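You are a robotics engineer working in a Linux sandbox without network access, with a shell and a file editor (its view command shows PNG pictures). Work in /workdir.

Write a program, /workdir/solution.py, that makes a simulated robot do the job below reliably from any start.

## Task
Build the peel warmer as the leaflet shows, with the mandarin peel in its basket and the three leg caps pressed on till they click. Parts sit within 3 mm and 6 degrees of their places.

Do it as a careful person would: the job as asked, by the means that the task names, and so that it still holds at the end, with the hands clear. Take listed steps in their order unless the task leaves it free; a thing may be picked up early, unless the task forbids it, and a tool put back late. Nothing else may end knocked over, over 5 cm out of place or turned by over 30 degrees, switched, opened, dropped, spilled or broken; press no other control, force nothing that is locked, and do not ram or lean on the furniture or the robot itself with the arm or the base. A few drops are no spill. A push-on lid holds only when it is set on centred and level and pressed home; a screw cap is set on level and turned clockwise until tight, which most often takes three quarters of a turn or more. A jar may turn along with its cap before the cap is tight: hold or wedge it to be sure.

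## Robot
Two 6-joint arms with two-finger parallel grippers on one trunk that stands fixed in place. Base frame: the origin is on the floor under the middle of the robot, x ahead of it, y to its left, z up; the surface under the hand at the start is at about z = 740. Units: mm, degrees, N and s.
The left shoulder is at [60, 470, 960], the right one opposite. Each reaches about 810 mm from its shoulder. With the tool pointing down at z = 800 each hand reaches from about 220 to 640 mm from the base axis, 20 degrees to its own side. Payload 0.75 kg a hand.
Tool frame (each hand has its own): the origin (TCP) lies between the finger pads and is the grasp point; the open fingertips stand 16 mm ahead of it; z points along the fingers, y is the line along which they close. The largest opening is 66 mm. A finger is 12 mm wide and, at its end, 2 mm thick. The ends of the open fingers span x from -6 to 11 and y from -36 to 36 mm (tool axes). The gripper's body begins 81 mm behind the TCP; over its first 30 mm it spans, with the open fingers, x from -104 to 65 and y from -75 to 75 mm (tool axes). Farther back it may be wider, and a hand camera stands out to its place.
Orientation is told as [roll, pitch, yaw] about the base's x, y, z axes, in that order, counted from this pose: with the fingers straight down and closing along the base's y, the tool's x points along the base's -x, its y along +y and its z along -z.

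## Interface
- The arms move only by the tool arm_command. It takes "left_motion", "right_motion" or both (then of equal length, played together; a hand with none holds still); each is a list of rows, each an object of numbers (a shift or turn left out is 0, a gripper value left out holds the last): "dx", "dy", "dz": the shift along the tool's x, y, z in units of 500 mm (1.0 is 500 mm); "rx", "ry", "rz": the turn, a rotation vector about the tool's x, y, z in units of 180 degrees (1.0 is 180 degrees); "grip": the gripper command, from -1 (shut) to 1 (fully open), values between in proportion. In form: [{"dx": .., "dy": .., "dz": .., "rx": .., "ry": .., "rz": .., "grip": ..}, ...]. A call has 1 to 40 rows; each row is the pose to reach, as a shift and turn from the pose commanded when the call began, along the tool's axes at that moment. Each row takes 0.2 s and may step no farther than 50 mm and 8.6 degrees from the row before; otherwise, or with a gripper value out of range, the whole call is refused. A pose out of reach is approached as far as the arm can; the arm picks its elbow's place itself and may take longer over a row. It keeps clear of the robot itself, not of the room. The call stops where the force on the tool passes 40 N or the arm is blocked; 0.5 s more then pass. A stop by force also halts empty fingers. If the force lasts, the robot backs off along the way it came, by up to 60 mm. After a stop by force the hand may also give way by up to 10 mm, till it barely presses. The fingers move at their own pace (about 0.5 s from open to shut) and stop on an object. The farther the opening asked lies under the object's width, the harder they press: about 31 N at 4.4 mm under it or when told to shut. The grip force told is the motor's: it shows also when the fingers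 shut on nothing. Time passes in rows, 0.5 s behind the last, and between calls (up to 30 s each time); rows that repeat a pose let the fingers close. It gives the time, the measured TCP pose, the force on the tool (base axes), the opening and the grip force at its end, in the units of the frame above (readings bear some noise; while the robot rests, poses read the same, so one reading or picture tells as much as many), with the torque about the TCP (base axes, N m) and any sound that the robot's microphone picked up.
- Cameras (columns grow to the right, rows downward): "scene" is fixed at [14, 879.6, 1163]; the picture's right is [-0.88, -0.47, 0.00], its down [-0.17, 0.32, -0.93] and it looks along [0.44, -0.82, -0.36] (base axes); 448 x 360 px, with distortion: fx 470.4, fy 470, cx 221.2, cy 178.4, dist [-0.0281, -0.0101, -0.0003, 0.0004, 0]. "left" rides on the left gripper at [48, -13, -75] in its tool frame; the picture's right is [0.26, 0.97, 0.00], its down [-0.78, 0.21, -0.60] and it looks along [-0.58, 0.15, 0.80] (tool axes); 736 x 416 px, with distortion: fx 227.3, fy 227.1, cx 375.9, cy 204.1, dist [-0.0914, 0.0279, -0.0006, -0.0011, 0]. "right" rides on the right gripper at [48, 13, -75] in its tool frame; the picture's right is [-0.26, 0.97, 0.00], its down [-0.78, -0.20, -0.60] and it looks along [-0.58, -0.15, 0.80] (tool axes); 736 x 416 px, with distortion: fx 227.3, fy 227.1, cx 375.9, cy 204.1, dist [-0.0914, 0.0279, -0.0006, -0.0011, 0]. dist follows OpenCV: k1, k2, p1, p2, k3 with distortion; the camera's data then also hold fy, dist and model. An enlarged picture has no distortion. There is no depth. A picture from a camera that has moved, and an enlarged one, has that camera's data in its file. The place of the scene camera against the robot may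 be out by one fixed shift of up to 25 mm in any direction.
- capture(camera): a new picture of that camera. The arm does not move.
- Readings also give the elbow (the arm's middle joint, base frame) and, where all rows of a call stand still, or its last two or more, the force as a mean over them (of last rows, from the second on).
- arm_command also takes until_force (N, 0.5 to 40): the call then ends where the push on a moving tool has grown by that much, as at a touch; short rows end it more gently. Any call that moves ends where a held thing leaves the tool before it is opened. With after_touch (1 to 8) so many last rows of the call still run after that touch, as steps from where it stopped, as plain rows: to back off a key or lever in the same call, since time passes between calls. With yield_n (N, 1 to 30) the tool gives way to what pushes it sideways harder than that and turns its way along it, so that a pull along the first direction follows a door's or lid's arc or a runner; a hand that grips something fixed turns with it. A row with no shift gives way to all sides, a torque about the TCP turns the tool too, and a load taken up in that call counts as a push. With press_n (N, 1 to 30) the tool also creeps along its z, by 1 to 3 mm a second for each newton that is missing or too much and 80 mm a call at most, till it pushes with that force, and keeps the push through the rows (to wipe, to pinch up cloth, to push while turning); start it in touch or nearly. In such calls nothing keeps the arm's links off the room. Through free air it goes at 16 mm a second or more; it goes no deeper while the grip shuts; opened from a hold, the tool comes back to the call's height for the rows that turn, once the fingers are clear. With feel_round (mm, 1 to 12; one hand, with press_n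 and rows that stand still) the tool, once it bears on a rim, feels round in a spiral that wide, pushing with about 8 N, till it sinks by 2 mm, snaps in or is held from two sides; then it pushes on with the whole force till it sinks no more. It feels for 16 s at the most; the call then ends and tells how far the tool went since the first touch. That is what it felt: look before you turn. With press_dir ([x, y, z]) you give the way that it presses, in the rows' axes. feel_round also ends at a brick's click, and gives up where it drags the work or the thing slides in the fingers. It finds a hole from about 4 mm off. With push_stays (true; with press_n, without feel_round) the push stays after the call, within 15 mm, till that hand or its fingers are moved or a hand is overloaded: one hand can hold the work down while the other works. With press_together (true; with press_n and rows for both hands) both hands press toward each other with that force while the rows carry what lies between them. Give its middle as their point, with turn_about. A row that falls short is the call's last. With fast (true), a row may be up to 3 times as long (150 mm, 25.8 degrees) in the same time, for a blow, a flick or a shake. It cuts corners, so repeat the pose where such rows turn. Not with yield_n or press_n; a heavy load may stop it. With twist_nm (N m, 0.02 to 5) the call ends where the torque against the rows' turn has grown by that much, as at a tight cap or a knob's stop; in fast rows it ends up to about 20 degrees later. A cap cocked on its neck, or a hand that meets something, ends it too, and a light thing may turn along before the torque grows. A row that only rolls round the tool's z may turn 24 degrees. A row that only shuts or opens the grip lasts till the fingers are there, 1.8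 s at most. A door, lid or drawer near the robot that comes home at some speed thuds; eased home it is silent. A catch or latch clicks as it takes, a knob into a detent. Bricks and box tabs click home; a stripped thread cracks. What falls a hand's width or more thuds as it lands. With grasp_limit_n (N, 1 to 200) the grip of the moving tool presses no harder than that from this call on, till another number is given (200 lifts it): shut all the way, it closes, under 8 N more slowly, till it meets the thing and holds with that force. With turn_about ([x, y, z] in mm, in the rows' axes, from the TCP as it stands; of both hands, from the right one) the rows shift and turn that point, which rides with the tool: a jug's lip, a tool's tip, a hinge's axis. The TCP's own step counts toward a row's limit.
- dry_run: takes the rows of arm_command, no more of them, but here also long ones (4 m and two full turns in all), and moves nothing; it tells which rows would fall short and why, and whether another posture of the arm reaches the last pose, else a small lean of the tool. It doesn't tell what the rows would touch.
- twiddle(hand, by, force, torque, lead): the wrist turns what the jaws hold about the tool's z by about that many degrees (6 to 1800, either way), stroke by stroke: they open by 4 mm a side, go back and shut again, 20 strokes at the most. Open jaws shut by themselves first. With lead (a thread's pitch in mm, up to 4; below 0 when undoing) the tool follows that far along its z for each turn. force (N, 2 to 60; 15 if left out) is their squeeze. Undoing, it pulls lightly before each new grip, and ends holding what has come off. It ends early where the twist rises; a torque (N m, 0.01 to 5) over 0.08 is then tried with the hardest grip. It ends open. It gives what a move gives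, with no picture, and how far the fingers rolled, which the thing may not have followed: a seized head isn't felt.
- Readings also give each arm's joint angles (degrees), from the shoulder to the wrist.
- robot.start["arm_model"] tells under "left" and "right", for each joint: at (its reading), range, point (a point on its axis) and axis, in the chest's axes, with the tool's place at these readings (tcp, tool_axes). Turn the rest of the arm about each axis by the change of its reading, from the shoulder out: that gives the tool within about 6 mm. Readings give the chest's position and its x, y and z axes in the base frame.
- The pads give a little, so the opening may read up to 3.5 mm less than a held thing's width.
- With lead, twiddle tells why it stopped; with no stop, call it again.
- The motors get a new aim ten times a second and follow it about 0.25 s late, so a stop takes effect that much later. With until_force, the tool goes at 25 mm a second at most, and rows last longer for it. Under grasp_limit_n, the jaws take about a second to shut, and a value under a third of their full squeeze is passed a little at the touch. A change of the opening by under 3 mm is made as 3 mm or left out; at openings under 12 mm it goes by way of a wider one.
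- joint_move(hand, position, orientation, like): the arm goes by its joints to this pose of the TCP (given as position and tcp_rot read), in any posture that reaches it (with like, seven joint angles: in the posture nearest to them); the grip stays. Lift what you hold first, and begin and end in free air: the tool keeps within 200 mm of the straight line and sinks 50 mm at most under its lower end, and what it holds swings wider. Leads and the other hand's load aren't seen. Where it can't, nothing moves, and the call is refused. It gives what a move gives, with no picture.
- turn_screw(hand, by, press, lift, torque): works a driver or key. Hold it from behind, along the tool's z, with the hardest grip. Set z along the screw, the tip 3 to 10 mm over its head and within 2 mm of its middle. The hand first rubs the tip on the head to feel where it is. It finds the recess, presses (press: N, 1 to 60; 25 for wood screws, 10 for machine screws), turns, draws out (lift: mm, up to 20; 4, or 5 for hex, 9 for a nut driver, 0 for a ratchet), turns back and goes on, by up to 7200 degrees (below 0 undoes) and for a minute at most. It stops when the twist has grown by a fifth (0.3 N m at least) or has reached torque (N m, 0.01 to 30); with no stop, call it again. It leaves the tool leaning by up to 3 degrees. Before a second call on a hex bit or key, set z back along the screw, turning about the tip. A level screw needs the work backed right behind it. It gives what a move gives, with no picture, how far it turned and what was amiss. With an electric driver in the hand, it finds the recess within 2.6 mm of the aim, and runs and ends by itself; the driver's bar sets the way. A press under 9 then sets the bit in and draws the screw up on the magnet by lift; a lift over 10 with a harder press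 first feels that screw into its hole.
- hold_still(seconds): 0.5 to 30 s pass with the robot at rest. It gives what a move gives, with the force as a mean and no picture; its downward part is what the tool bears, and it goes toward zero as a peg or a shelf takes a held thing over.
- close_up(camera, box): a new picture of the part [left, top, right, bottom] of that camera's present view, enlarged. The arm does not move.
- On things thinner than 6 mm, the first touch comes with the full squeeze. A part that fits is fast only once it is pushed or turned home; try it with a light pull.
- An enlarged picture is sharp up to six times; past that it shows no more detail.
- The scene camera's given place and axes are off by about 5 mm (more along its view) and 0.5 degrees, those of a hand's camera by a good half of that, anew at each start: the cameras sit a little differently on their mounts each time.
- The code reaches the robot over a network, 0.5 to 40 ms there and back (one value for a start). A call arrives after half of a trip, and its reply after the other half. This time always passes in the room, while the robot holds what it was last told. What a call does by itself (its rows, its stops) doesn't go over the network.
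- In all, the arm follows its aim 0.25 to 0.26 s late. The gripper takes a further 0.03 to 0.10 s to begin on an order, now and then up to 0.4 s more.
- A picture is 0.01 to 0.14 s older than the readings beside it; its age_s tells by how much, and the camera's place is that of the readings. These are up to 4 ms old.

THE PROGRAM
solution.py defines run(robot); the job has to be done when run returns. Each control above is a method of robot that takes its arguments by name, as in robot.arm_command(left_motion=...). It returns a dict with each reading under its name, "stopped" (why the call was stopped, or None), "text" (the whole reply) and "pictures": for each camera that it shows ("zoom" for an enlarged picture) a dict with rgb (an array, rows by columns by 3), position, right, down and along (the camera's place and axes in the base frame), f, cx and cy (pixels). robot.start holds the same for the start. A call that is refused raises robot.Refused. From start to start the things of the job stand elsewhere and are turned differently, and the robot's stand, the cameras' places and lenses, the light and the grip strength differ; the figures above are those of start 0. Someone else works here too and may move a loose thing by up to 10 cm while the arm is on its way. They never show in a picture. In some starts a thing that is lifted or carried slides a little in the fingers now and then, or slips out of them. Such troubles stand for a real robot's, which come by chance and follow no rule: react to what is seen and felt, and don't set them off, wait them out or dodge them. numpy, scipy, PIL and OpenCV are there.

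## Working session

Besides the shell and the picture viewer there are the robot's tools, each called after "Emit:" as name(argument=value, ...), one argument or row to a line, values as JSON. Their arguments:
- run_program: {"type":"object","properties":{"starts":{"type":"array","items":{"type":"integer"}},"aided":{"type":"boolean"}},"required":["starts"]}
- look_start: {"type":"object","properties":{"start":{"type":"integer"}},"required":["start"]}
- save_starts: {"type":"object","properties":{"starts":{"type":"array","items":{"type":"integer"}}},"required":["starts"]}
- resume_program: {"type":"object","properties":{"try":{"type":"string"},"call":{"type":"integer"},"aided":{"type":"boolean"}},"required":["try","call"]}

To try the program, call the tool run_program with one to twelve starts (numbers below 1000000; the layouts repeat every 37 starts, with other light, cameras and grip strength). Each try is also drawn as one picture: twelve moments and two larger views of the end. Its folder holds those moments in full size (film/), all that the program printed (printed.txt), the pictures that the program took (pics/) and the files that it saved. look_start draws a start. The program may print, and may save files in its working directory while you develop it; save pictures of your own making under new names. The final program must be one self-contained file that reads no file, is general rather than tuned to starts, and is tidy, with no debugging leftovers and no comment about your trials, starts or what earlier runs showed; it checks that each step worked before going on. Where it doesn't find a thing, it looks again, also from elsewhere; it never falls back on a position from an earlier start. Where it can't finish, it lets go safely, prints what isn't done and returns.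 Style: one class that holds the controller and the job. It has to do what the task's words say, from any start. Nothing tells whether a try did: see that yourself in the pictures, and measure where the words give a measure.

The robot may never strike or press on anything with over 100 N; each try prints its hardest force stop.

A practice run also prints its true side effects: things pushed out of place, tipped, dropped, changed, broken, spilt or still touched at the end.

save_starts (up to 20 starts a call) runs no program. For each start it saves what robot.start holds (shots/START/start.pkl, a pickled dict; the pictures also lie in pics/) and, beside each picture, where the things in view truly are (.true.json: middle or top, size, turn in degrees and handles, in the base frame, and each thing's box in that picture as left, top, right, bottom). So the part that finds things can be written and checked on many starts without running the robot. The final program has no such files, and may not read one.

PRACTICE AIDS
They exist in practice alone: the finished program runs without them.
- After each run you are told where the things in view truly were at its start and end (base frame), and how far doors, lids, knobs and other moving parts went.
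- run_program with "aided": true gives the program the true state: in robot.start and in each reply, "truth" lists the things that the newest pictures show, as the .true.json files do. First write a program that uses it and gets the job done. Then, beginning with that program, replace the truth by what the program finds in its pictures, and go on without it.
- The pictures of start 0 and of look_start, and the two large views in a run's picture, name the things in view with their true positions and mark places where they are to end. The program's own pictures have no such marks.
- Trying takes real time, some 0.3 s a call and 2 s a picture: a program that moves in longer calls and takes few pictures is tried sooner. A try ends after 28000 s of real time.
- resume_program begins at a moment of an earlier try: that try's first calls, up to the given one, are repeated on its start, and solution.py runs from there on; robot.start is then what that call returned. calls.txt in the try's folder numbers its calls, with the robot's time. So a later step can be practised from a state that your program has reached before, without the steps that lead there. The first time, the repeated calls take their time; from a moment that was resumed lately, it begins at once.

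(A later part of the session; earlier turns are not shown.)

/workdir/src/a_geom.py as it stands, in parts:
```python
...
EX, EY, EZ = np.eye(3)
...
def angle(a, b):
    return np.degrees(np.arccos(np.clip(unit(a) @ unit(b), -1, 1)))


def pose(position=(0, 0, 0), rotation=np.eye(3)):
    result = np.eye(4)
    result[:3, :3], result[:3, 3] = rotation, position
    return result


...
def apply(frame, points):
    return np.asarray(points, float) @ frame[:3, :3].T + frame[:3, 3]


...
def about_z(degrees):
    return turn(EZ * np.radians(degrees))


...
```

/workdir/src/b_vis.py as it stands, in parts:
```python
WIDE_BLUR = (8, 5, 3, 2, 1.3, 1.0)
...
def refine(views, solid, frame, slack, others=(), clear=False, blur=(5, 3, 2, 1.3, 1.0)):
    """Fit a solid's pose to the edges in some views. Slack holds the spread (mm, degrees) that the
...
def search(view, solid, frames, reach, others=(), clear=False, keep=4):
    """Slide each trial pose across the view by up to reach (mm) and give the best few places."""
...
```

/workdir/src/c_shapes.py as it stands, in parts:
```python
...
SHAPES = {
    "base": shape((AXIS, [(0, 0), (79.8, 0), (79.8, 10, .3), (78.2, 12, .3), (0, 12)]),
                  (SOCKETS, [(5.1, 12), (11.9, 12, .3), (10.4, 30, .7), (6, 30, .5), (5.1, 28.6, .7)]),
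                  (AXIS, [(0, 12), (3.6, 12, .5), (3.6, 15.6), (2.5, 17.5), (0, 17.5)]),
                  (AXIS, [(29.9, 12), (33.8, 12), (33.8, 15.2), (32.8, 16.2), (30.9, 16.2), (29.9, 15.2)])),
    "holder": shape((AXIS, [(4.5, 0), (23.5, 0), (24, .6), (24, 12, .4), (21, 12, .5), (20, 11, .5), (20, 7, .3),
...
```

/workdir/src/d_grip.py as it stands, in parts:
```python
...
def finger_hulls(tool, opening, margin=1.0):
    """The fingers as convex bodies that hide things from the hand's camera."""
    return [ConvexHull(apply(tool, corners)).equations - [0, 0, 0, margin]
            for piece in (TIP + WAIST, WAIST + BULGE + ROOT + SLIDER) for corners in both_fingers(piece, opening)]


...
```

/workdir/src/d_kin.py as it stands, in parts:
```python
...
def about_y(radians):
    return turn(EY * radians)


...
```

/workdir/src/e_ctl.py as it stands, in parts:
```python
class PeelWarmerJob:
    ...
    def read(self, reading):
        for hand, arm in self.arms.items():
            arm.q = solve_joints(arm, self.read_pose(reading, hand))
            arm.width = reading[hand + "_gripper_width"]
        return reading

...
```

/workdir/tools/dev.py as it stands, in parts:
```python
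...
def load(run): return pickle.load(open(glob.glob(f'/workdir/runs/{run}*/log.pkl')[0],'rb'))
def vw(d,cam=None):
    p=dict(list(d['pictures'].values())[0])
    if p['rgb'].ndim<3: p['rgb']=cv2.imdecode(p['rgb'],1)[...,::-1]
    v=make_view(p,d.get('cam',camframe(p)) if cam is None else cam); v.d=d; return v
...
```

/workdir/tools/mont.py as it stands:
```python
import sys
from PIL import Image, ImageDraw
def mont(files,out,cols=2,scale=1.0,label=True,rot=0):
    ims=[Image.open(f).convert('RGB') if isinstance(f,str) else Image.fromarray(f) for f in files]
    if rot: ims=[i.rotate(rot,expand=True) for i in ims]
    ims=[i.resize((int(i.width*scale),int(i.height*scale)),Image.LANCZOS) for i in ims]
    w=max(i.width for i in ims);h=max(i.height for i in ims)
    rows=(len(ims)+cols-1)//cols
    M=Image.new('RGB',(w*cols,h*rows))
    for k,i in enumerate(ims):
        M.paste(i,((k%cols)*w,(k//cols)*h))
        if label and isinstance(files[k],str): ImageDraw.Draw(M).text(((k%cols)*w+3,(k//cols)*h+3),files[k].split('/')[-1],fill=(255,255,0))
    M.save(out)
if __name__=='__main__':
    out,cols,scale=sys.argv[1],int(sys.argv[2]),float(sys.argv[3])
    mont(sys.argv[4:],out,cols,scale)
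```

Emit:
run_program(
  starts=[2,5,7,17,23,29,30,4,6,11,27,36],
  aided=true,
)

```text
start 2: the program ran to its end; ended at 104 s after 83 calls; force stops 0; side effects: none; picture: runs/014_start2/film.png
truly, at the start (base frame, mm): peel warmer base middle [535.0, -35.0, 755.0], turned -90.0 degrees; tealight holder middle [346.0, 156.0, 754.0], turned -168.0 degrees; tealight middle [521.0, 213.0, 756.0], turned 1.0 degrees; glass chimney middle [405.0, 354.0, 774.0], turned 98.0 degrees; brass leg middle [437.0, 158.0, 807.0], turned -92.0 degrees; brass leg middle [502.0, 156.0, 807.0], turned -92.0 degrees; brass leg middle [567.0, 154.0, 807.0], turned -92.0 degrees; pot ring middle [517.0, 315.0, 759.0], turned -92.0 degrees; copper pot middle [560.0, -208.0, 776.0], turned -90.0 degrees; steeping basket middle [651.0, -383.0, 769.0], turned 170.0 degrees; mandarin peel middle [366.0, -152.0, 758.0], turned 151.0 degrees; copper lid middle [457.0, -280.0, 764.0], turned -90.0 degrees; leg cap middle [421.0, -501.0, 749.0], turned 8.0 degrees; leg cap middle [445.0, -208.0, 757.0], turned 53.0 degrees; leg cap middle [506.0, -446.0, 757.0], turned -44.0 degrees; peel warmer parts board middle [461.0, 272.0, 753.0], turned -92.0 degrees
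truly, at the end (base frame, mm): peel warmer base middle [535.0, -35.0, 755.0], turned -90.0 degrees; tealight holder middle [346.0, 156.0, 754.0], turned -168.0 degrees; tealight middle [521.0, 213.0, 756.0], turned 1.0 degrees; glass chimney middle [405.0, 354.0, 774.0], turned 98.0 degrees; brass leg middle [437.0, 158.0, 807.0], turned -92.0 degrees; brass leg middle [502.0, 156.0, 807.0], turned -92.0 degrees; brass leg middle [567.0, 154.0, 807.0], turned -92.0 degrees; pot ring middle [517.0, 315.0, 759.0], turned -92.0 degrees; copper pot middle [560.0, -208.0, 776.0], turned -90.0 degrees; steeping basket middle [651.0, -383.0, 769.0], turned 170.0 degrees; mandarin peel middle [366.0, -152.0, 758.0], turned 151.0 degrees; copper lid middle [457.0, -280.0, 764.0], turned -90.0 degrees; leg cap middle [421.0, -501.0, 749.0], turned 8.0 degrees; leg cap middle [445.0, -208.0, 757.0], turned 53.0 degrees; leg cap middle [506.0, -446.0, 757.0], turned -44.0 degrees; peel warmer parts board middle [485.0, -300.0, 744.0], turned -90.0 degrees

start 5: the program ran to its end; ended at 104 s after 79 calls; force stops 0; side effects: none; picture: runs/014_start5/film.png
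truly, at the start (base frame, mm): peel warmer base middle [485.0, 65.0, 755.0], turned -90.0 degrees; tealight holder middle [341.0, 165.0, 752.0], turned 89.0 degrees; tealight middle [365.0, 291.0, 756.0], turned 44.0 degrees; glass chimney middle [304.0, 475.0, 773.0], turned -18.0 degrees; brass leg middle [415.0, 215.0, 807.0], turned -90.0 degrees; brass leg middle [480.0, 215.0, 807.0], turned -90.0 degrees; brass leg middle [545.0, 215.0, 807.0], turned -90.0 degrees; pot ring middle [489.0, 375.0, 759.0], turned -90.0 degrees; copper pot middle [510.0, -108.0, 776.0], turned -90.0 degrees; steeping basket middle [562.0, -270.0, 772.0], turned 109.0 degrees; mandarin peel middle [382.0, -348.0, 758.0], turned 12.0 degrees; copper lid middle [358.0, -218.0, 764.0], turned 15.0 degrees; leg cap middle [393.0, -16.0, 749.0], turned -12.0 degrees; leg cap middle [341.0, -102.0, 757.0], turned -23.0 degrees; leg cap middle [410.0, -79.0, 757.0], turned 78.0 degrees; peel warmer parts board middle [435.0, -200.0, 744.0], turned -90.0 degrees
truly, at the end (base frame, mm): peel warmer base middle [485.0, 65.0, 755.0], turned -90.0 degrees; tealight holder middle [341.0, 165.0, 752.0], turned 89.0 degrees; tealight middle [365.0, 291.0, 756.0], turned 44.0 degrees; glass chimney middle [304.0, 475.0, 773.0], turned -18.0 degrees; brass leg middle [415.0, 215.0, 807.0], turned -90.0 degrees; brass leg middle [480.0, 215.0, 807.0], turned -90.0 degrees; brass leg middle [545.0, 215.0, 807.0], turned -90.0 degrees; pot ring middle [489.0, 375.0, 759.0], turned -90.0 degrees; copper pot middle [510.0, -108.0, 776.0], turned -90.0 degrees; steeping basket middle [562.0, -270.0, 772.0], turned 109.0 degrees; mandarin peel middle [382.0, -348.0, 758.0], turned 12.0 degrees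; copper lid middle [358.0, -218.0, 764.0], turned 15.0 degrees; leg cap middle [393.0, -16.0, 749.0], turned -12.0 degrees; leg cap middle [341.0, -102.0, 757.0], turned -23.0 degrees; leg cap middle [410.0, -79.0, 757.0], turned 78.0 degrees; peel warmer parts board middle [435.0, 330.0, 753.0], turned -90.0 degrees

start 7: the program ran to its end; ended at 113 s after 76 calls; force stops 0; side effects: none; picture: runs/014_start7/film.png
truly, at the start (base frame, mm): peel warmer base middle [448.0, 71.0, 755.0], turned 3.0 degrees; tealight holder middle [355.0, 208.0, 754.0], turned -123.0 degrees; tealight middle [303.0, 282.0, 756.0], turned -57.0 degrees; glass chimney middle [280.0, 418.0, 772.0], turned -29.0 degrees; brass leg middle [415.0, 215.0, 807.0], turned -90.0 degrees; brass leg middle [480.0, 215.0, 807.0], turned -90.0 degrees; brass leg middle [545.0, 215.0, 807.0], turned -90.0 degrees; pot ring middle [489.0, 375.0, 759.0], turned -90.0 degrees; copper pot middle [517.0, -97.0, 776.0], turned -91.0 degrees; steeping basket middle [518.0, -305.0, 772.0], turned -65.0 degrees; mandarin peel middle [368.0, -255.0, 758.0], turned 8.0 degrees; copper lid middle [413.0, -168.0, 764.0], turned -91.0 degrees; leg cap middle [329.0, -387.0, 749.0], turned -177.0 degrees; leg cap middle [389.0, -334.0, 757.0], turned 29.0 degrees; leg cap middle [276.0, -66.0, 749.0], turned -106.0 degrees; peel warmer parts board middle [441.0, -188.0, 744.0], turned -91.0 degrees
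truly, at the end (base frame, mm): peel warmer base middle [448.0, 71.0, 755.0], turned 3.0 degrees; tealight holder middle [355.0, 208.0, 754.0], turned -123.0 degrees; tealight middle [303.0, 282.0, 756.0], turned -57.0 degrees; glass chimney middle [280.0, 418.0, 772.0], turned -29.0 degrees; brass leg middle [415.0, 215.0, 807.0], turned -90.0 degrees; brass leg middle [480.0, 215.0, 807.0], turned -90.0 degrees; brass leg middle [545.0, 215.0, 807.0], turned -90.0 degrees; pot ring middle [489.0, 375.0, 759.0], turned -90.0 degrees; copper pot middle [517.0, -97.0, 776.0], turned -91.0 degrees; steeping basket middle [518.0, -305.0, 772.0], turned -65.0 degrees; mandarin peel middle [368.0, -255.0, 758.0], turned 8.0 degrees; copper lid middle [413.0, -168.0, 764.0], turned -91.0 degrees; leg cap middle [329.0, -387.0, 749.0], turned -177.0 degrees; leg cap middle [389.0, -334.0, 757.0], turned 29.0 degrees; leg cap middle [276.0, -66.0, 749.0], turned -106.0 degrees; peel warmer parts board middle [435.0, 330.0, 753.0], turned -90.0 degrees

start 17: the program ran to its end; ended at 109 s after 80 calls; force stops 0; side effects: none; picture: runs/014_start17/film.png
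truly, at the start (base frame, mm): peel warmer base middle [535.0, -35.0, 755.0], turned -90.0 degrees; tealight holder middle [331.0, 197.0, 752.0], turned -4.0 degrees; tealight middle [423.0, 212.0, 756.0], turned -69.0 degrees; glass chimney middle [353.0, 367.0, 774.0], turned 69.0 degrees; brass leg middle [467.0, 137.0, 807.0], turned -88.0 degrees; brass leg middle [532.0, 140.0, 807.0], turned -88.0 degrees; brass leg middle [597.0, 142.0, 807.0], turned -88.0 degrees; pot ring middle [536.0, 300.0, 759.0], turned -88.0 degrees; copper pot middle [561.0, -209.0, 776.0], turned -91.0 degrees; steeping basket middle [576.0, -400.0, 772.0], turned -146.0 degrees; mandarin peel middle [479.0, -296.0, 758.0], turned -1.0 degrees; copper lid middle [356.0, -207.0, 764.0], turned -63.0 degrees; leg cap middle [485.0, -205.0, 757.0], turned 133.0 degrees; leg cap middle [321.0, -369.0, 749.0], turned -83.0 degrees; leg cap middle [485.0, -394.0, 757.0], turned 153.0 degrees; peel warmer parts board middle [485.0, -300.0, 744.0], turned -91.0 degrees
truly, at the end (base frame, mm): peel warmer base middle [535.0, -35.0, 755.0], turned -90.0 degrees; tealight holder middle [331.0, 197.0, 752.0], turned -4.0 degrees; tealight middle [423.0, 212.0, 756.0], turned -69.0 degrees; glass chimney middle [353.0, 367.0, 774.0], turned 69.0 degrees; brass leg middle [467.0, 137.0, 807.0], turned -88.0 degrees; brass leg middle [532.0, 140.0, 807.0], turned -88.0 degrees; brass leg middle [597.0, 142.0, 807.0], turned -88.0 degrees; pot ring middle [536.0, 300.0, 759.0], turned -88.0 degrees; copper pot middle [561.0, -209.0, 776.0], turned -91.0 degrees; steeping basket middle [576.0, -400.0, 772.0], turned -146.0 degrees; mandarin peel middle [479.0, -296.0, 758.0], turned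 -1.0 degrees; copper lid middle [356.0, -207.0, 764.0], turned -63.0 degrees; leg cap middle [485.0, -205.0, 757.0], turned 133.0 degrees; leg cap middle [321.0, -369.0, 749.0], turned -83.0 degrees; leg cap middle [485.0, -394.0, 757.0], turned 153.0 degrees; peel warmer parts board middle [485.0, -300.0, 744.0], turned -91.0 degrees

start 23: the program ran to its end; ended at 106 s after 84 calls; force stops 0; side effects: none; picture: runs/014_start23/film.png
truly, at the start (base frame, mm): peel warmer base middle [588.0, -37.0, 755.0], turned -97.0 degrees; tealight holder middle [452.0, 110.0, 754.0], turned -72.0 degrees; tealight middle [396.0, 208.0, 756.0], turned -20.0 degrees; glass chimney middle [404.0, 323.0, 774.0], turned -117.0 degrees; brass leg middle [515.0, 115.0, 807.0], turned -90.0 degrees; brass leg middle [580.0, 115.0, 807.0], turned -90.0 degrees; brass leg middle [645.0, 115.0, 807.0], turned -90.0 degrees; pot ring middle [589.0, 275.0, 759.0], turned -90.0 degrees; copper pot middle [610.0, -208.0, 776.0], turned -90.0 degrees; steeping basket middle [611.0, -315.0, 772.0], turned 0.0 degrees; mandarin peel middle [528.0, -186.0, 758.0], turned -88.0 degrees; copper lid middle [383.0, -256.0, 763.0], turned -8.0 degrees; leg cap middle [510.0, -368.0, 757.0], turned 117.0 degrees; leg cap middle [410.0, -128.0, 749.0], turned 4.0 degrees; leg cap middle [467.0, -454.0, 757.0], turned -99.0 degrees; peel warmer parts board middle [535.0, -300.0, 744.0], turned -90.0 degrees
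truly, at the end (base frame, mm): peel warmer base middle [588.0, -37.0, 755.0], turned -97.0 degrees; tealight holder middle [452.0, 110.0, 754.0], turned -72.0 degrees; tealight middle [396.0, 208.0, 756.0], turned -20.0 degrees; glass chimney middle [404.0, 323.0, 774.0], turned -117.0 degrees; brass leg middle [515.0, 115.0, 807.0], turned -90.0 degrees; brass leg middle [580.0, 115.0, 807.0], turned -90.0 degrees; brass leg middle [645.0, 115.0, 807.0], turned -90.0 degrees; pot ring middle [589.0, 275.0, 759.0], turned -90.0 degrees; copper pot middle [610.0, -208.0, 776.0], turned -90.0 degrees; steeping basket middle [611.0, -315.0, 772.0], turned 0.0 degrees; mandarin peel middle [528.0, -186.0, 758.0], turned -88.0 degrees; copper lid middle [383.0, -256.0, 763.0], turned -8.0 degrees; leg cap middle [510.0, -368.0, 757.0], turned 117.0 degrees; leg cap middle [410.0, -128.0, 749.0], turned 4.0 degrees; leg cap middle [467.0, -454.0, 757.0], turned -99.0 degrees; peel warmer parts board middle [535.0, -300.0, 744.0], turned -90.0 degrees

start 29: the program ran to its end; ended at 111 s after 83 calls; force stops 0; side effects: none; picture: runs/014_start29/film.png
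truly, at the start (base frame, mm): peel warmer base middle [528.0, -87.0, 755.0], turned -84.0 degrees; tealight holder middle [375.0, 185.0, 754.0], turned -176.0 degrees; tealight middle [544.0, 127.0, 756.0], turned 15.0 degrees; glass chimney middle [360.0, 279.0, 774.0], turned -68.0 degrees; brass leg middle [465.0, 78.0, 807.0], turned -91.0 degrees; brass leg middle [530.0, 77.0, 807.0], turned -91.0 degrees; brass leg middle [595.0, 75.0, 807.0], turned -91.0 degrees; pot ring middle [542.0, 236.0, 759.0], turned -91.0 degrees; copper pot middle [576.0, -271.0, 776.0], turned -81.0 degrees; steeping basket middle [591.0, -485.0, 772.0], turned -142.0 degrees; mandarin peel middle [397.0, -488.0, 758.0], turned -123.0 degrees; copper lid middle [396.0, -395.0, 764.0], turned 65.0 degrees; leg cap middle [419.0, -226.0, 757.0], turned 170.0 degrees; leg cap middle [378.0, -176.0, 749.0], turned -7.0 degrees; leg cap middle [512.0, -557.0, 749.0], turned -3.0 degrees; peel warmer parts board middle [485.0, -350.0, 744.0], turned -90.0 degrees
truly, at the end (base frame, mm): peel warmer base middle [528.0, -87.0, 755.0], turned -84.0 degrees; tealight holder middle [375.0, 185.0, 754.0], turned -176.0 degrees; tealight middle [544.0, 127.0, 756.0], turned 15.0 degrees; glass chimney middle [360.0, 279.0, 774.0], turned -68.0 degrees; brass leg middle [465.0, 78.0, 807.0], turned -91.0 degrees; brass leg middle [530.0, 77.0, 807.0], turned -91.0 degrees; brass leg middle [595.0, 75.0, 807.0], turned -91.0 degrees; pot ring middle [542.0, 236.0, 759.0], turned -91.0 degrees; copper pot middle [576.0, -271.0, 776.0], turned -81.0 degrees; steeping basket middle [591.0, -485.0, 772.0], turned -142.0 degrees; mandarin peel middle [397.0, -488.0, 758.0], turned -123.0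 degrees; copper lid middle [396.0, -395.0, 764.0], turned 65.0 degrees; leg cap middle [419.0, -226.0, 757.0], turned 170.0 degrees; leg cap middle [378.0, -176.0, 749.0], turned -7.0 degrees; leg cap middle [512.0, -557.0, 749.0], turned -3.0 degrees; peel warmer parts board middle [485.0, -350.0, 744.0], turned -90.0 degrees

start 30: the program ran to its end; ended at 106 s after 77 calls; force stops 0; side effects: none; picture: runs/014_start30/film.png
truly, at the start (base frame, mm): peel warmer base middle [466.0, 72.0, 755.0], turned 0.0 degrees; tealight holder middle [284.0, 239.0, 754.0], turned 142.0 degrees; tealight middle [368.0, 290.0, 756.0], turned -27.0 degrees; glass chimney middle [370.0, 414.0, 774.0], turned -26.0 degrees; brass leg middle [407.0, 232.0, 807.0], turned -91.0 degrees; brass leg middle [472.0, 230.0, 807.0], turned -91.0 degrees; brass leg middle [537.0, 229.0, 807.0], turned -91.0 degrees; pot ring middle [485.0, 390.0, 759.0], turned -91.0 degrees; copper pot middle [522.0, -88.0, 776.0], turned -4.0 degrees; steeping basket middle [547.0, -297.0, 772.0], turned -104.0 degrees; mandarin peel middle [400.0, -270.0, 758.0], turned -3.0 degrees; copper lid middle [412.0, -166.0, 764.0], turned -91.0 degrees; leg cap middle [251.0, -200.0, 749.0], turned 106.0 degrees; leg cap middle [375.0, -102.0, 757.0], turned -167.0 degrees; leg cap middle [310.0, -335.0, 757.0], turned 107.0 degrees; peel warmer parts board middle [440.0, -187.0, 744.0], turned -91.0 degrees
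truly, at the end (base frame, mm): peel warmer base middle [466.0, 72.0, 755.0], turned 0.0 degrees; tealight holder middle [284.0, 239.0, 754.0], turned 142.0 degrees; tealight middle [368.0, 290.0, 756.0], turned -27.0 degrees; glass chimney middle [370.0, 414.0, 774.0], turned -26.0 degrees; brass leg middle [407.0, 232.0, 807.0], turned -91.0 degrees; brass leg middle [472.0, 230.0, 807.0], turned -91.0 degrees; brass leg middle [537.0, 229.0, 807.0], turned -91.0 degrees; pot ring middle [485.0, 390.0, 759.0], turned -91.0 degrees; copper pot middle [522.0, -88.0, 776.0], turned -4.0 degrees; steeping basket middle [547.0, -297.0, 772.0], turned -104.0 degrees; mandarin peel middle [400.0, -270.0, 758.0], turned -3.0 degrees; copper lid middle [412.0, -166.0, 764.0], turned -91.0 degrees; leg cap middle [251.0, -200.0, 749.0], turned 106.0 degrees; leg cap middle [375.0, -102.0, 757.0], turned -167.0 degrees; leg cap middle [310.0, -335.0, 757.0], turned 107.0 degrees; peel warmer parts board middle [430.0, 346.0, 753.0], turned -91.0 degrees

start 4: the program ran to its end; ended at 111 s after 83 calls; force stops 0; side effects: none; picture: runs/014_start4/film.png
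truly, at the start (base frame, mm): peel warmer base middle [535.0, 15.0, 755.0], turned -90.0 degrees; tealight holder middle [332.0, 160.0, 752.0], turned 123.0 degrees; tealight middle [394.0, 410.0, 756.0], turned -6.0 degrees; glass chimney middle [410.0, 258.0, 774.0], turned 87.0 degrees; brass leg middle [465.0, 177.0, 807.0], turned -87.0 degrees; brass leg middle [530.0, 181.0, 807.0], turned -87.0 degrees; brass leg middle [595.0, 184.0, 807.0], turned -87.0 degrees; pot ring middle [531.0, 341.0, 759.0], turned -87.0 degrees; copper pot middle [578.0, -224.0, 776.0], turned 88.0 degrees; steeping basket middle [557.0, -366.0, 772.0], turned 77.0 degrees; mandarin peel middle [383.0, -394.0, 758.0], turned 147.0 degrees; copper lid middle [367.0, -126.0, 764.0], turned -78.0 degrees; leg cap middle [446.0, -88.0, 749.0], turned -90.0 degrees; leg cap middle [433.0, -334.0, 757.0], turned -52.0 degrees; leg cap middle [362.0, -204.0, 757.0], turned 68.0 degrees; peel warmer parts board middle [476.0, -270.0, 744.0], turned -93.0 degrees
truly, at the end (base frame, mm): peel warmer base middle [535.0, 15.0, 755.0], turned -90.0 degrees; tealight holder middle [332.0, 160.0, 752.0], turned 123.0 degrees; tealight middle [394.0, 410.0, 756.0], turned -6.0 degrees; glass chimney middle [410.0, 258.0, 774.0], turned 87.0 degrees; brass leg middle [465.0, 177.0, 807.0], turned -87.0 degrees; brass leg middle [530.0, 181.0, 807.0], turned -87.0 degrees; brass leg middle [595.0, 184.0, 807.0], turned -87.0 degrees; pot ring middle [531.0, 341.0, 759.0], turned -87.0 degrees; copper pot middle [578.0, -224.0, 776.0], turned 88.0 degrees; steeping basket middle [557.0, -366.0, 772.0], turned 77.0 degrees; mandarin peel middle [383.0, -394.0, 758.0], turned 147.0 degrees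; copper lid middle [367.0, -126.0, 764.0], turned -78.0 degrees; leg cap middle [446.0, -88.0, 749.0], turned -90.0 degrees; leg cap middle [433.0, -334.0, 757.0], turned -52.0 degrees; leg cap middle [362.0, -204.0, 757.0], turned 68.0 degrees; peel warmer parts board middle [479.0, 293.0, 753.0], turned -87.0 degrees

start 6: the program ran to its end; ended at 109 s after 78 calls; force stops 0; side effects: none; picture: runs/014_start6/film.png
truly, at the start (base frame, mm): peel warmer base middle [436.0, 24.0, 755.0], turned 92.0 degrees; tealight holder middle [357.0, 160.0, 754.0], turned -63.0 degrees; tealight middle [286.0, 154.0, 755.0], turned -88.0 degrees; glass chimney middle [304.0, 255.0, 774.0], turned 80.0 degrees; brass leg middle [415.0, 165.0, 807.0], turned -90.0 degrees; brass leg middle [480.0, 165.0, 807.0], turned -90.0 degrees; brass leg middle [545.0, 165.0, 807.0], turned -90.0 degrees; pot ring middle [489.0, 325.0, 759.0], turned -90.0 degrees; copper pot middle [510.0, -158.0, 776.0], turned -90.0 degrees; steeping basket middle [599.0, -292.0, 769.0], turned 153.0 degrees; mandarin peel middle [308.0, -102.0, 758.0], turned 55.0 degrees; copper lid middle [398.0, -123.0, 764.0], turned 166.0 degrees; leg cap middle [427.0, -342.0, 757.0], turned -60.0 degrees; leg cap middle [367.0, -317.0, 757.0], turned -171.0 degrees; leg cap middle [438.0, -256.0, 757.0], turned 69.0 degrees; peel warmer parts board middle [435.0, 280.0, 753.0], turned -90.0 degrees
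truly, at the end (base frame, mm): peel warmer base middle [436.0, 24.0, 755.0], turned 92.0 degrees; tealight holder middle [357.0, 160.0, 754.0], turned -63.0 degrees; tealight middle [286.0, 154.0, 755.0], turned -88.0 degrees; glass chimney middle [304.0, 255.0, 774.0], turned 80.0 degrees; brass leg middle [415.0, 165.0, 807.0], turned -90.0 degrees; brass leg middle [480.0, 165.0, 807.0], turned -90.0 degrees; brass leg middle [545.0, 165.0, 807.0], turned -90.0 degrees; pot ring middle [489.0, 325.0, 759.0], turned -90.0 degrees; copper pot middle [510.0, -158.0, 776.0], turned -90.0 degrees; steeping basket middle [599.0, -292.0, 769.0], turned 153.0 degrees; mandarin peel middle [308.0, -102.0, 758.0], turned 55.0 degrees; copper lid middle [398.0, -123.0, 764.0], turned 166.0 degrees; leg cap middle [427.0, -342.0, 757.0], turned -60.0 degrees; leg cap middle [367.0, -317.0, 757.0], turned -171.0 degrees; leg cap middle [438.0, -256.0, 757.0], turned 69.0 degrees; peel warmer parts board middle [435.0, 280.0, 753.0], turned -90.0 degrees

start 11: the program ran to its end; ended at 111 s after 80 calls; force stops 0; side effects: none; picture: runs/014_start11/film.png
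truly, at the start (base frame, mm): peel warmer base middle [497.0, 17.0, 755.0], turned -97.0 degrees; tealight holder middle [317.0, 141.0, 754.0], turned 91.0 degrees; tealight middle [334.0, 295.0, 756.0], turned 26.0 degrees; glass chimney middle [355.0, 402.0, 774.0], turned 38.0 degrees; brass leg middle [412.0, 170.0, 807.0], turned -87.0 degrees; brass leg middle [477.0, 174.0, 807.0], turned -87.0 degrees; brass leg middle [542.0, 177.0, 807.0], turned -87.0 degrees; pot ring middle [478.0, 334.0, 759.0], turned -87.0 degrees; copper pot middle [516.0, -155.0, 776.0], turned -89.0 degrees; steeping basket middle [579.0, -273.0, 772.0], turned 176.0 degrees; mandarin peel middle [373.0, -337.0, 758.0], turned -157.0 degrees; copper lid middle [414.0, -228.0, 764.0], turned -89.0 degrees; leg cap middle [388.0, -123.0, 757.0], turned 168.0 degrees; leg cap middle [450.0, -309.0, 757.0], turned 155.0 degrees; leg cap middle [344.0, -99.0, 757.0], turned 83.0 degrees; peel warmer parts board middle [442.0, -248.0, 744.0], turned -89.0 degrees
truly, at the end (base frame, mm): peel warmer base middle [497.0, 17.0, 755.0], turned -97.0 degrees; tealight holder middle [317.0, 141.0, 754.0], turned 91.0 degrees; tealight middle [334.0, 295.0, 756.0], turned 26.0 degrees; glass chimney middle [355.0, 402.0, 774.0], turned 38.0 degrees; brass leg middle [412.0, 170.0, 807.0], turned -87.0 degrees; brass leg middle [477.0, 174.0, 807.0], turned -87.0 degrees; brass leg middle [542.0, 177.0, 807.0], turned -87.0 degrees; pot ring middle [478.0, 334.0, 759.0], turned -87.0 degrees; copper pot middle [516.0, -155.0, 776.0], turned -89.0 degrees; steeping basket middle [579.0, -273.0, 772.0], turned 176.0 degrees; mandarin peel middle [373.0, -337.0, 758.0], turned -157.0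 degrees; copper lid middle [414.0, -228.0, 764.0], turned -89.0 degrees; leg cap middle [388.0, -123.0, 757.0], turned 168.0 degrees; leg cap middle [450.0, -309.0, 757.0], turned 155.0 degrees; leg cap middle [344.0, -99.0, 757.0], turned 83.0 degrees; peel warmer parts board middle [426.0, 286.0, 753.0], turned -87.0 degrees

start 27: the program ran to its end; ended at 113 s after 82 calls; force stops 0; side effects: none; picture: runs/014_start27/film.png
truly, at the start (base frame, mm): peel warmer base middle [535.0, 15.0, 755.0], turned -90.0 degrees; tealight holder middle [374.0, 115.0, 753.0], turned -103.0 degrees; tealight middle [390.0, 253.0, 756.0], turned -30.0 degrees; glass chimney middle [378.0, 366.0, 774.0], turned -7.0 degrees; brass leg middle [455.0, 162.0, 807.0], turned -88.0 degrees; brass leg middle [520.0, 165.0, 807.0], turned -88.0 degrees; brass leg middle [585.0, 167.0, 807.0], turned -88.0 degrees; pot ring middle [522.0, 325.0, 759.0], turned -88.0 degrees; copper pot middle [562.0, -146.0, 776.0], turned -18.0 degrees; steeping basket middle [584.0, -312.0, 772.0], turned -13.0 degrees; mandarin peel middle [331.0, -311.0, 755.0], turned 101.0 degrees; copper lid middle [420.0, -319.0, 764.0], turned -100.0 degrees; leg cap middle [544.0, -403.0, 757.0], turned 100.0 degrees; leg cap middle [391.0, -104.0, 757.0], turned -45.0 degrees; leg cap middle [457.0, -179.0, 757.0], turned 72.0 degrees; peel warmer parts board middle [485.0, -250.0, 744.0], turned -90.0 degrees
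truly, at the end (base frame, mm): peel warmer base middle [535.0, 15.0, 755.0], turned -90.0 degrees; tealight holder middle [374.0, 115.0, 753.0], turned -103.0 degrees; tealight middle [390.0, 253.0, 756.0], turned -30.0 degrees; glass chimney middle [378.0, 366.0, 774.0], turned -7.0 degrees; brass leg middle [455.0, 162.0, 807.0], turned -88.0 degrees; brass leg middle [520.0, 165.0, 807.0], turned -88.0 degrees; brass leg middle [585.0, 167.0, 807.0], turned -88.0 degrees; pot ring middle [522.0, 325.0, 759.0], turned -88.0 degrees; copper pot middle [562.0, -146.0, 776.0], turned -18.0 degrees; steeping basket middle [584.0, -312.0, 772.0], turned -13.0 degrees; mandarin peel middle [331.0, -311.0, 755.0], turned 101.0 degrees; copper lid middle [420.0, -319.0, 764.0], turned -100.0 degrees; leg cap middle [544.0, -403.0, 757.0], turned 100.0 degrees; leg cap middle [391.0, -104.0, 757.0], turned -45.0 degrees; leg cap middle [457.0, -179.0, 757.0], turned 72.0 degrees; peel warmer parts board middle [470.0, 277.0, 753.0], turned -88.0 degrees

start 36: the program ran to its end; ended at 112 s after 79 calls; force stops 0; side effects: none; picture: runs/014_start36/film.png
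truly, at the start (base frame, mm): peel warmer base middle [484.0, 16.0, 755.0], turned -89.0 degrees; tealight holder middle [308.0, 146.0, 754.0], turned -131.0 degrees; tealight middle [434.0, 205.0, 756.0], turned -1.0 degrees; glass chimney middle [343.0, 262.0, 774.0], turned 120.0 degrees; brass leg middle [419.0, 161.0, 807.0], turned -89.0 degrees; brass leg middle [484.0, 163.0, 807.0], turned -89.0 degrees; brass leg middle [549.0, 164.0, 807.0], turned -89.0 degrees; pot ring middle [490.0, 323.0, 759.0], turned -89.0 degrees; copper pot middle [510.0, -158.0, 776.0], turned -90.0 degrees; steeping basket middle [598.0, -289.0, 769.0], turned -129.0 degrees; mandarin peel middle [430.0, -106.0, 758.0], turned 0.0 degrees; copper lid middle [412.0, -264.0, 764.0], turned 87.0 degrees; leg cap middle [330.0, -394.0, 757.0], turned 117.0 degrees; leg cap middle [347.0, -339.0, 757.0], turned 169.0 degrees; leg cap middle [293.0, -124.0, 757.0], turned 90.0 degrees; peel warmer parts board middle [435.0, -250.0, 744.0], turned -90.0 degrees
truly, at the end (base frame, mm): peel warmer base middle [484.0, 16.0, 755.0], turned -89.0 degrees; tealight holder middle [308.0, 146.0, 754.0], turned -131.0 degrees; tealight middle [434.0, 205.0, 756.0], turned -1.0 degrees; glass chimney middle [343.0, 262.0, 774.0], turned 120.0 degrees; brass leg middle [419.0, 161.0, 807.0], turned -89.0 degrees; brass leg middle [484.0, 163.0, 807.0], turned -89.0 degrees; brass leg middle [549.0, 164.0, 807.0], turned -89.0 degrees; pot ring middle [490.0, 323.0, 759.0], turned -89.0 degrees; copper pot middle [510.0, -158.0, 776.0], turned -90.0 degrees; steeping basket middle [598.0, -289.0, 769.0], turned -129.0 degrees; mandarin peel middle [430.0, -106.0, 758.0], turned 0.0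 degrees; copper lid middle [412.0, -264.0, 764.0], turned 87.0 degrees; leg cap middle [330.0, -394.0, 757.0], turned 117.0 degrees; leg cap middle [347.0, -339.0, 757.0], turned 169.0 degrees; leg cap middle [293.0, -124.0, 757.0], turned 90.0 degrees; peel warmer parts board middle [437.0, 277.0, 753.0], turned -89.0 degrees
```

```bash
cd /workdir; du -sh runs; ls runs
```

```text
1.3G	runs
003_start0
004_start0
005_start0
006_start0
007_start0
007_start22
008_start0
009_start22
010_start0
011_start0
012_start22
013_start22
014_start11
014_start17
014_start2
014_start23
014_start27
014_start29
014_start30
014_start36
014_start4
014_start5
014_start6
014_start7
```

```bash
cd /workdir; df -h . | tail -1; rm -rf runs/00[3-8]*; cat > scratch/v3.py <<'E'
exec(open('tools/dev.py').read())
ims=[]
for s in (5,29):
    L=load(f'014_start{s}/')  if 0 else pickle.load(open(f'runs/014_start{s}/log.pkl','rb'))
    ims+=[vw(d).rgb[:300] for d in L if d['tag']=='wide' and d['call']=='capture'][(0 if s==5 else 4):][:4]
mont(ims,'scratch/a.png',2)
E
python scratch/v3.py
```

```text
/dev/vda        252G  2.8G   79G   4% /
```

View /workdir/scratch/a.png

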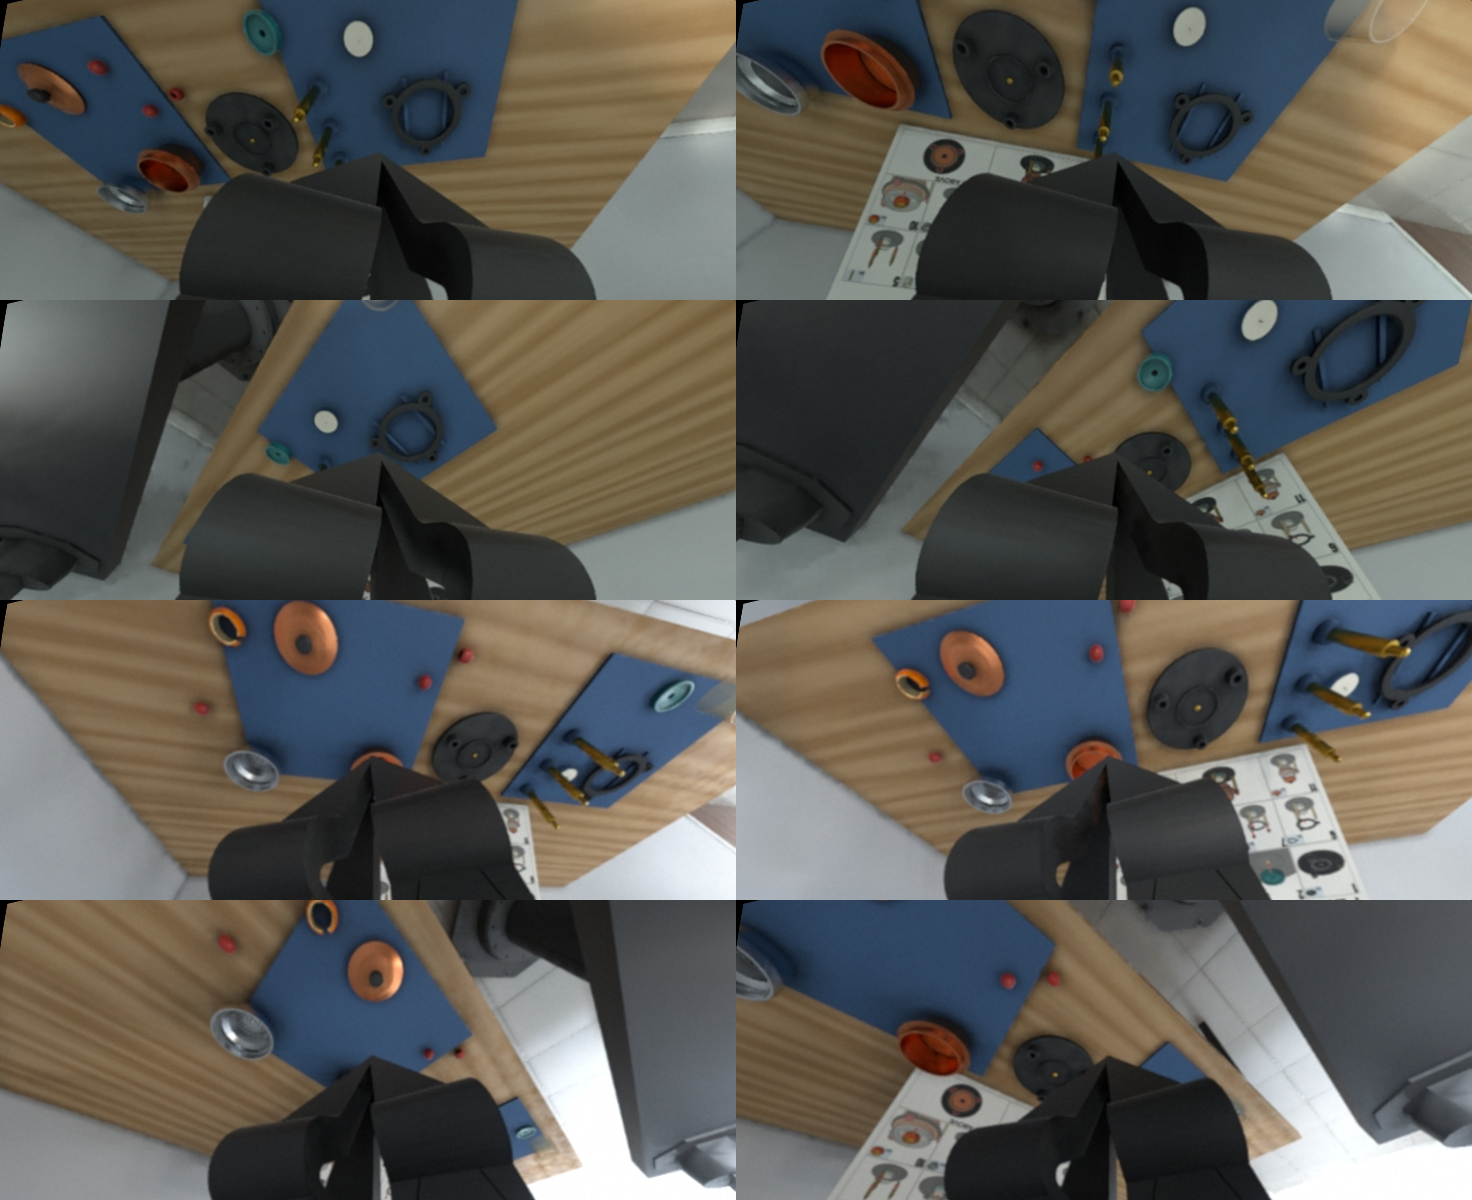

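```bash
cd /workdir; cat > scratch/d1.py <<'E'
exec(open('tools/dev.py').read())
KIND={'tealight holder':'holder','tealight':'tealight','glass chimney':'chimney','brass leg':'leg','pot ring':'ring','copper pot':'pot','steeping basket':'basket','mandarin peel':'peel','copper lid':'lid','leg cap':'cap'}
def rests(kind,middle,level):
    S=SHAPES[kind]
    yaws=range(0,120,12) if kind=='ring' else (0,)
    if level==0: R=[about_z(y) for y in yaws]
    elif level==1: R=[about_z(a)@about_y(np.radians(t))@about_z(y-a) for t,n in((12,6),(25,8)) for a in np.arange(n)*360/n for y in yaws]
    else: R=[about_z(a)@about_y(np.pi/2) for a in range(0,360,20)]+[about_y(np.pi)]
    return [pose(middle-r[:,2]*S.height/2,r) for r in R]
def fit1(v,kind,middle,reach):
    S=SHAPES[kind]; out=[]
    for level in ((0,1,2) if kind in('cap',) else (0,) if kind in('ring','leg') else (0,1)):
        for T in search(v,S,rests(kind,middle,level),reach,clear=kind=='chimney',keep=3):
            f=refine([v],S,T,(5,8),clear=kind=='chimney'); f.level=level; out.append(f)
    return out
if __name__=='__main__':
  res={}
  for s in map(int,sys.argv[1:]):
    L=pickle.load(open(f'runs/014_start{s}/log.pkl','rb')); off=L[-1]['off']; P={}
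    for d in L:
        if d['tag']=='part': P.setdefault((d['thing']['name'],tuple(d['thing']['centre'])),[]).append(d)
    t0=time.time(); res[s]=[]
    for (n,c),ds in P.items():
        k=KIND[n]; S=SHAPES[k]; V=[vw(d) for d in ds]
        for v in V: v.fingers=finger_hulls(v.d['tool'],0)
        c=np.array(c)+off; F=[f for v in V for f in fit1(v,k,c,10)]
        G=[refine(V,S,f.frame,(8,10),clear=k=='chimney',blur=WIDE_BLUR) for f in sorted(F,key=lambda f:-f.found*f.count**.3)[:4]]
        g=max(G,key=lambda f:f.found); m=apply(g.frame,EZ*S.height/2)
        res[s].append((k,g.frame,g.found,len(V),c))
        if k!='leg' or g.found<.5: print(s,k[:6],len(V),'%.2f'%g.found,'t%.0f'%angle(g.frame[:3,2],EZ),np.round(m-c).astype(int).tolist(),end=' | ')
    print('\n',round(time.time()-t0))
    pickle.dump(res[s],open(f'scratch/fit_{s}.pkl','wb'))
E
(python scratch/d1.py 2 5 7 17 23 29 > scratch/o1.txt &  python scratch/d1.py 30 4 6 11 27 36 > scratch/o2.txt; wait); cat scratch/o1.txt scratch/o2.txt
```

```text
2 holder 1 0.79 t1 [3, 2, -1] | 2 tealig 2 0.73 t1 [3, 1, 0] | 2 chimne 2 0.75 t0 [4, 2, 0] | 2 ring 2 0.66 t0 [-6, 2, 1] | 2 pot 2 0.59 t1 [-1, 0, 2] | 2 basket 2 0.60 t10 [-3, -1, 0] | 2 peel 2 0.34 t8 [-1, 0, 3] | 2 lid 2 0.67 t0 [-2, 0, 2] | 2 cap 2 0.53 t89 [-4, 1, -1] | 2 cap 2 0.64 t0 [-1, 1, 1] | 2 cap 2 0.63 t0 [-3, 0, 0] | 
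 9
5 holder 1 0.75 t14 [0, -1, -1] | 5 tealig 2 0.70 t1 [0, 0, 1] | 5 leg 2 0.41 t1 [5, 0, 4] | 5 ring 2 0.61 t0 [-8, -1, 2] | 5 chimne 1 0.63 t15 [1, 2, 1] | 5 pot 2 0.61 t1 [-2, 0, 1] | 5 basket 2 0.54 t1 [1, -2, -2] | 5 peel 2 0.35 t9 [-3, 1, 1] | 5 lid 1 0.78 t1 [-2, 2, -4] | 5 cap 1 0.71 t179 [-1, 2, -3] | 5 cap 1 0.75 t1 [-2, 2, -2] | 5 cap 2 0.52 t1 [-2, 0, 1] | 
 7
7 holder 1 0.66 t1 [-1, -3, 1] | 7 ring 2 0.51 t0 [-14, -1, 5] | 7 pot 2 0.55 t1 [-2, 0, 3] | 7 basket 2 0.51 t2 [0, 2, 1] | 7 peel 2 0.40 t3 [-2, -2, 8] | 7 lid 2 0.46 t2 [-1, 0, 3] | 7 cap 2 0.50 t1 [0, 1, 1] | 7 cap 1 0.51 t81 [-3, 2, -2] | 
 6
17 holder 1 0.77 t14 [-2, -1, -1] | 17 tealig 2 0.76 t1 [-1, 0, 1] | 17 chimne 2 0.68 t0 [-2, 0, 1] | 17 ring 2 0.63 t0 [-12, 0, 1] | 17 pot 2 0.63 t2 [1, 0, 4] | 17 basket 2 0.71 t0 [2, 0, 1] | 17 peel 2 0.39 t6 [1, 0, 2] | 17 lid 1 0.78 t0 [2, 1, -2] | 17 cap 2 0.73 t1 [1, 0, 3] | 17 cap 2 0.77 t1 [2, 0, 2] | 
 7
23 holder 2 0.73 t0 [1, -1, -2] | 23 tealig 2 0.71 t0 [0, 0, -1] | 23 chimne 2 0.68 t0 [0, 0, 0] | 23 leg 2 0.33 t2 [5, -2, 6] | 23 ring 2 0.64 t1 [-9, 0, 0] | 23 pot 2 0.58 t3 [-1, -2, 8] | 23 basket 2 0.59 t1 [1, -1, 4] | 23 peel 2 0.41 t7 [0, -2, 4] | 23 lid 2 0.61 t11 [1, -1, 3] | 23 cap 2 0.52 t1 [1, -1, 3] | 23 cap 2 0.40 t91 [1, -2, 3] | 23 cap 2 0.46 t1 [2, -1, 3] | 
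 8
29 holder 1 0.74 t0 [3, 2, -1] | 29 tealig 2 0.65 t1 [3, 1, 1] | 29 chimne 2 0.67 t0 [5, 3, 1] | 29 ring 2 0.58 t0 [-5, 1, 1] | 29 pot 2 0.58 t2 [-4, 1, 4] | 29 basket 2 0.73 t0 [-6, -1, 0] | 29 peel 2 0.34 t8 [-7, 2, -2] | 29 lid 2 0.73 t0 [-5, 3, 0] | 29 cap 2 0.71 t1 [-3, 3, 1] | 29 cap 2 0.46 t91 [-1, 4, 1] | 29 cap 2 0.46 t89 [-6, 1, -2] | 
 7
30 tealig 2 0.67 t1 [-2, -1, -1] | 30 chimne 2 0.54 t0 [-4, -1, 1] | 30 leg 2 0.49 t4 [-3, 1, 1] | 30 ring 2 0.62 t0 [-13, 1, 1] | 30 pot 2 0.65 t0 [1, 1, -1] | 30 basket 2 0.62 t0 [6, 0, -1] | 30 peel 2 0.36 t10 [3, -3, 0] | 30 lid 2 0.72 t0 [3, -2, 0] | 30 cap 1 0.78 t1 [1, -1, -2] | 
 6
4 holder 1 0.74 t15 [2, 2, 0] | 4 tealig 2 0.76 t1 [4, 2, 1] | 4 chimne 2 0.67 t0 [2, 1, 0] | Traceback (most recent call last):
  File "/workdir/scratch/d1.py", line 28, in <module>
    g=max(G,key=lambda f:f.found); m=apply(g.frame,EZ*S.height/2)
ValueError: max() iterable argument is empty
```

```bash
cd /workdir; sed -i 's/        g=max(G,key=lambda f:f.found); m/        if not G: continue\n        g=max(G,key=lambda f:f.found); m/' scratch/d1.py; python scratch/d1.py 4 6 11 27 36 > scratch/o2.txt; cat > scratch/v4.py <<'E'
exec(open('tools/dev.py').read())
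L=pickle.load(open('runs/011_start0/log.pkl','rb'))
D=[d for d in L if 'peel' in d['tag'] and d['call']=='close_up']
print(len(D),D[0].keys())
ims=[vw(d).rgb[::-1,::-1][:,130:600] for d in D][:6]
for s in (2,5,29):
    L=pickle.load(open(f'runs/014_start{s}/log.pkl','rb'))
    ims+=[cv2.resize(vw(d).rgb[::-1,::-1][104:312,250:485],None,fx=2,fy=2) for d in L if d['tag']=='part' and 'peel' in d['thing']['name']][:1]
mont([np.ascontiguousarray(i) for i in ims],'scratch/a.png',3,0.85)
E
python scratch/v4.py
```

```text
5 dict_keys(['stopped', '2.75 times; it has an f, cx and cy of its own', 'truth', 'pictures', 'call', 'args', 'tag', 'h', 'cam', 'tool', 'q', 'op', 'table', 'things', 'held', 'guess'])
```

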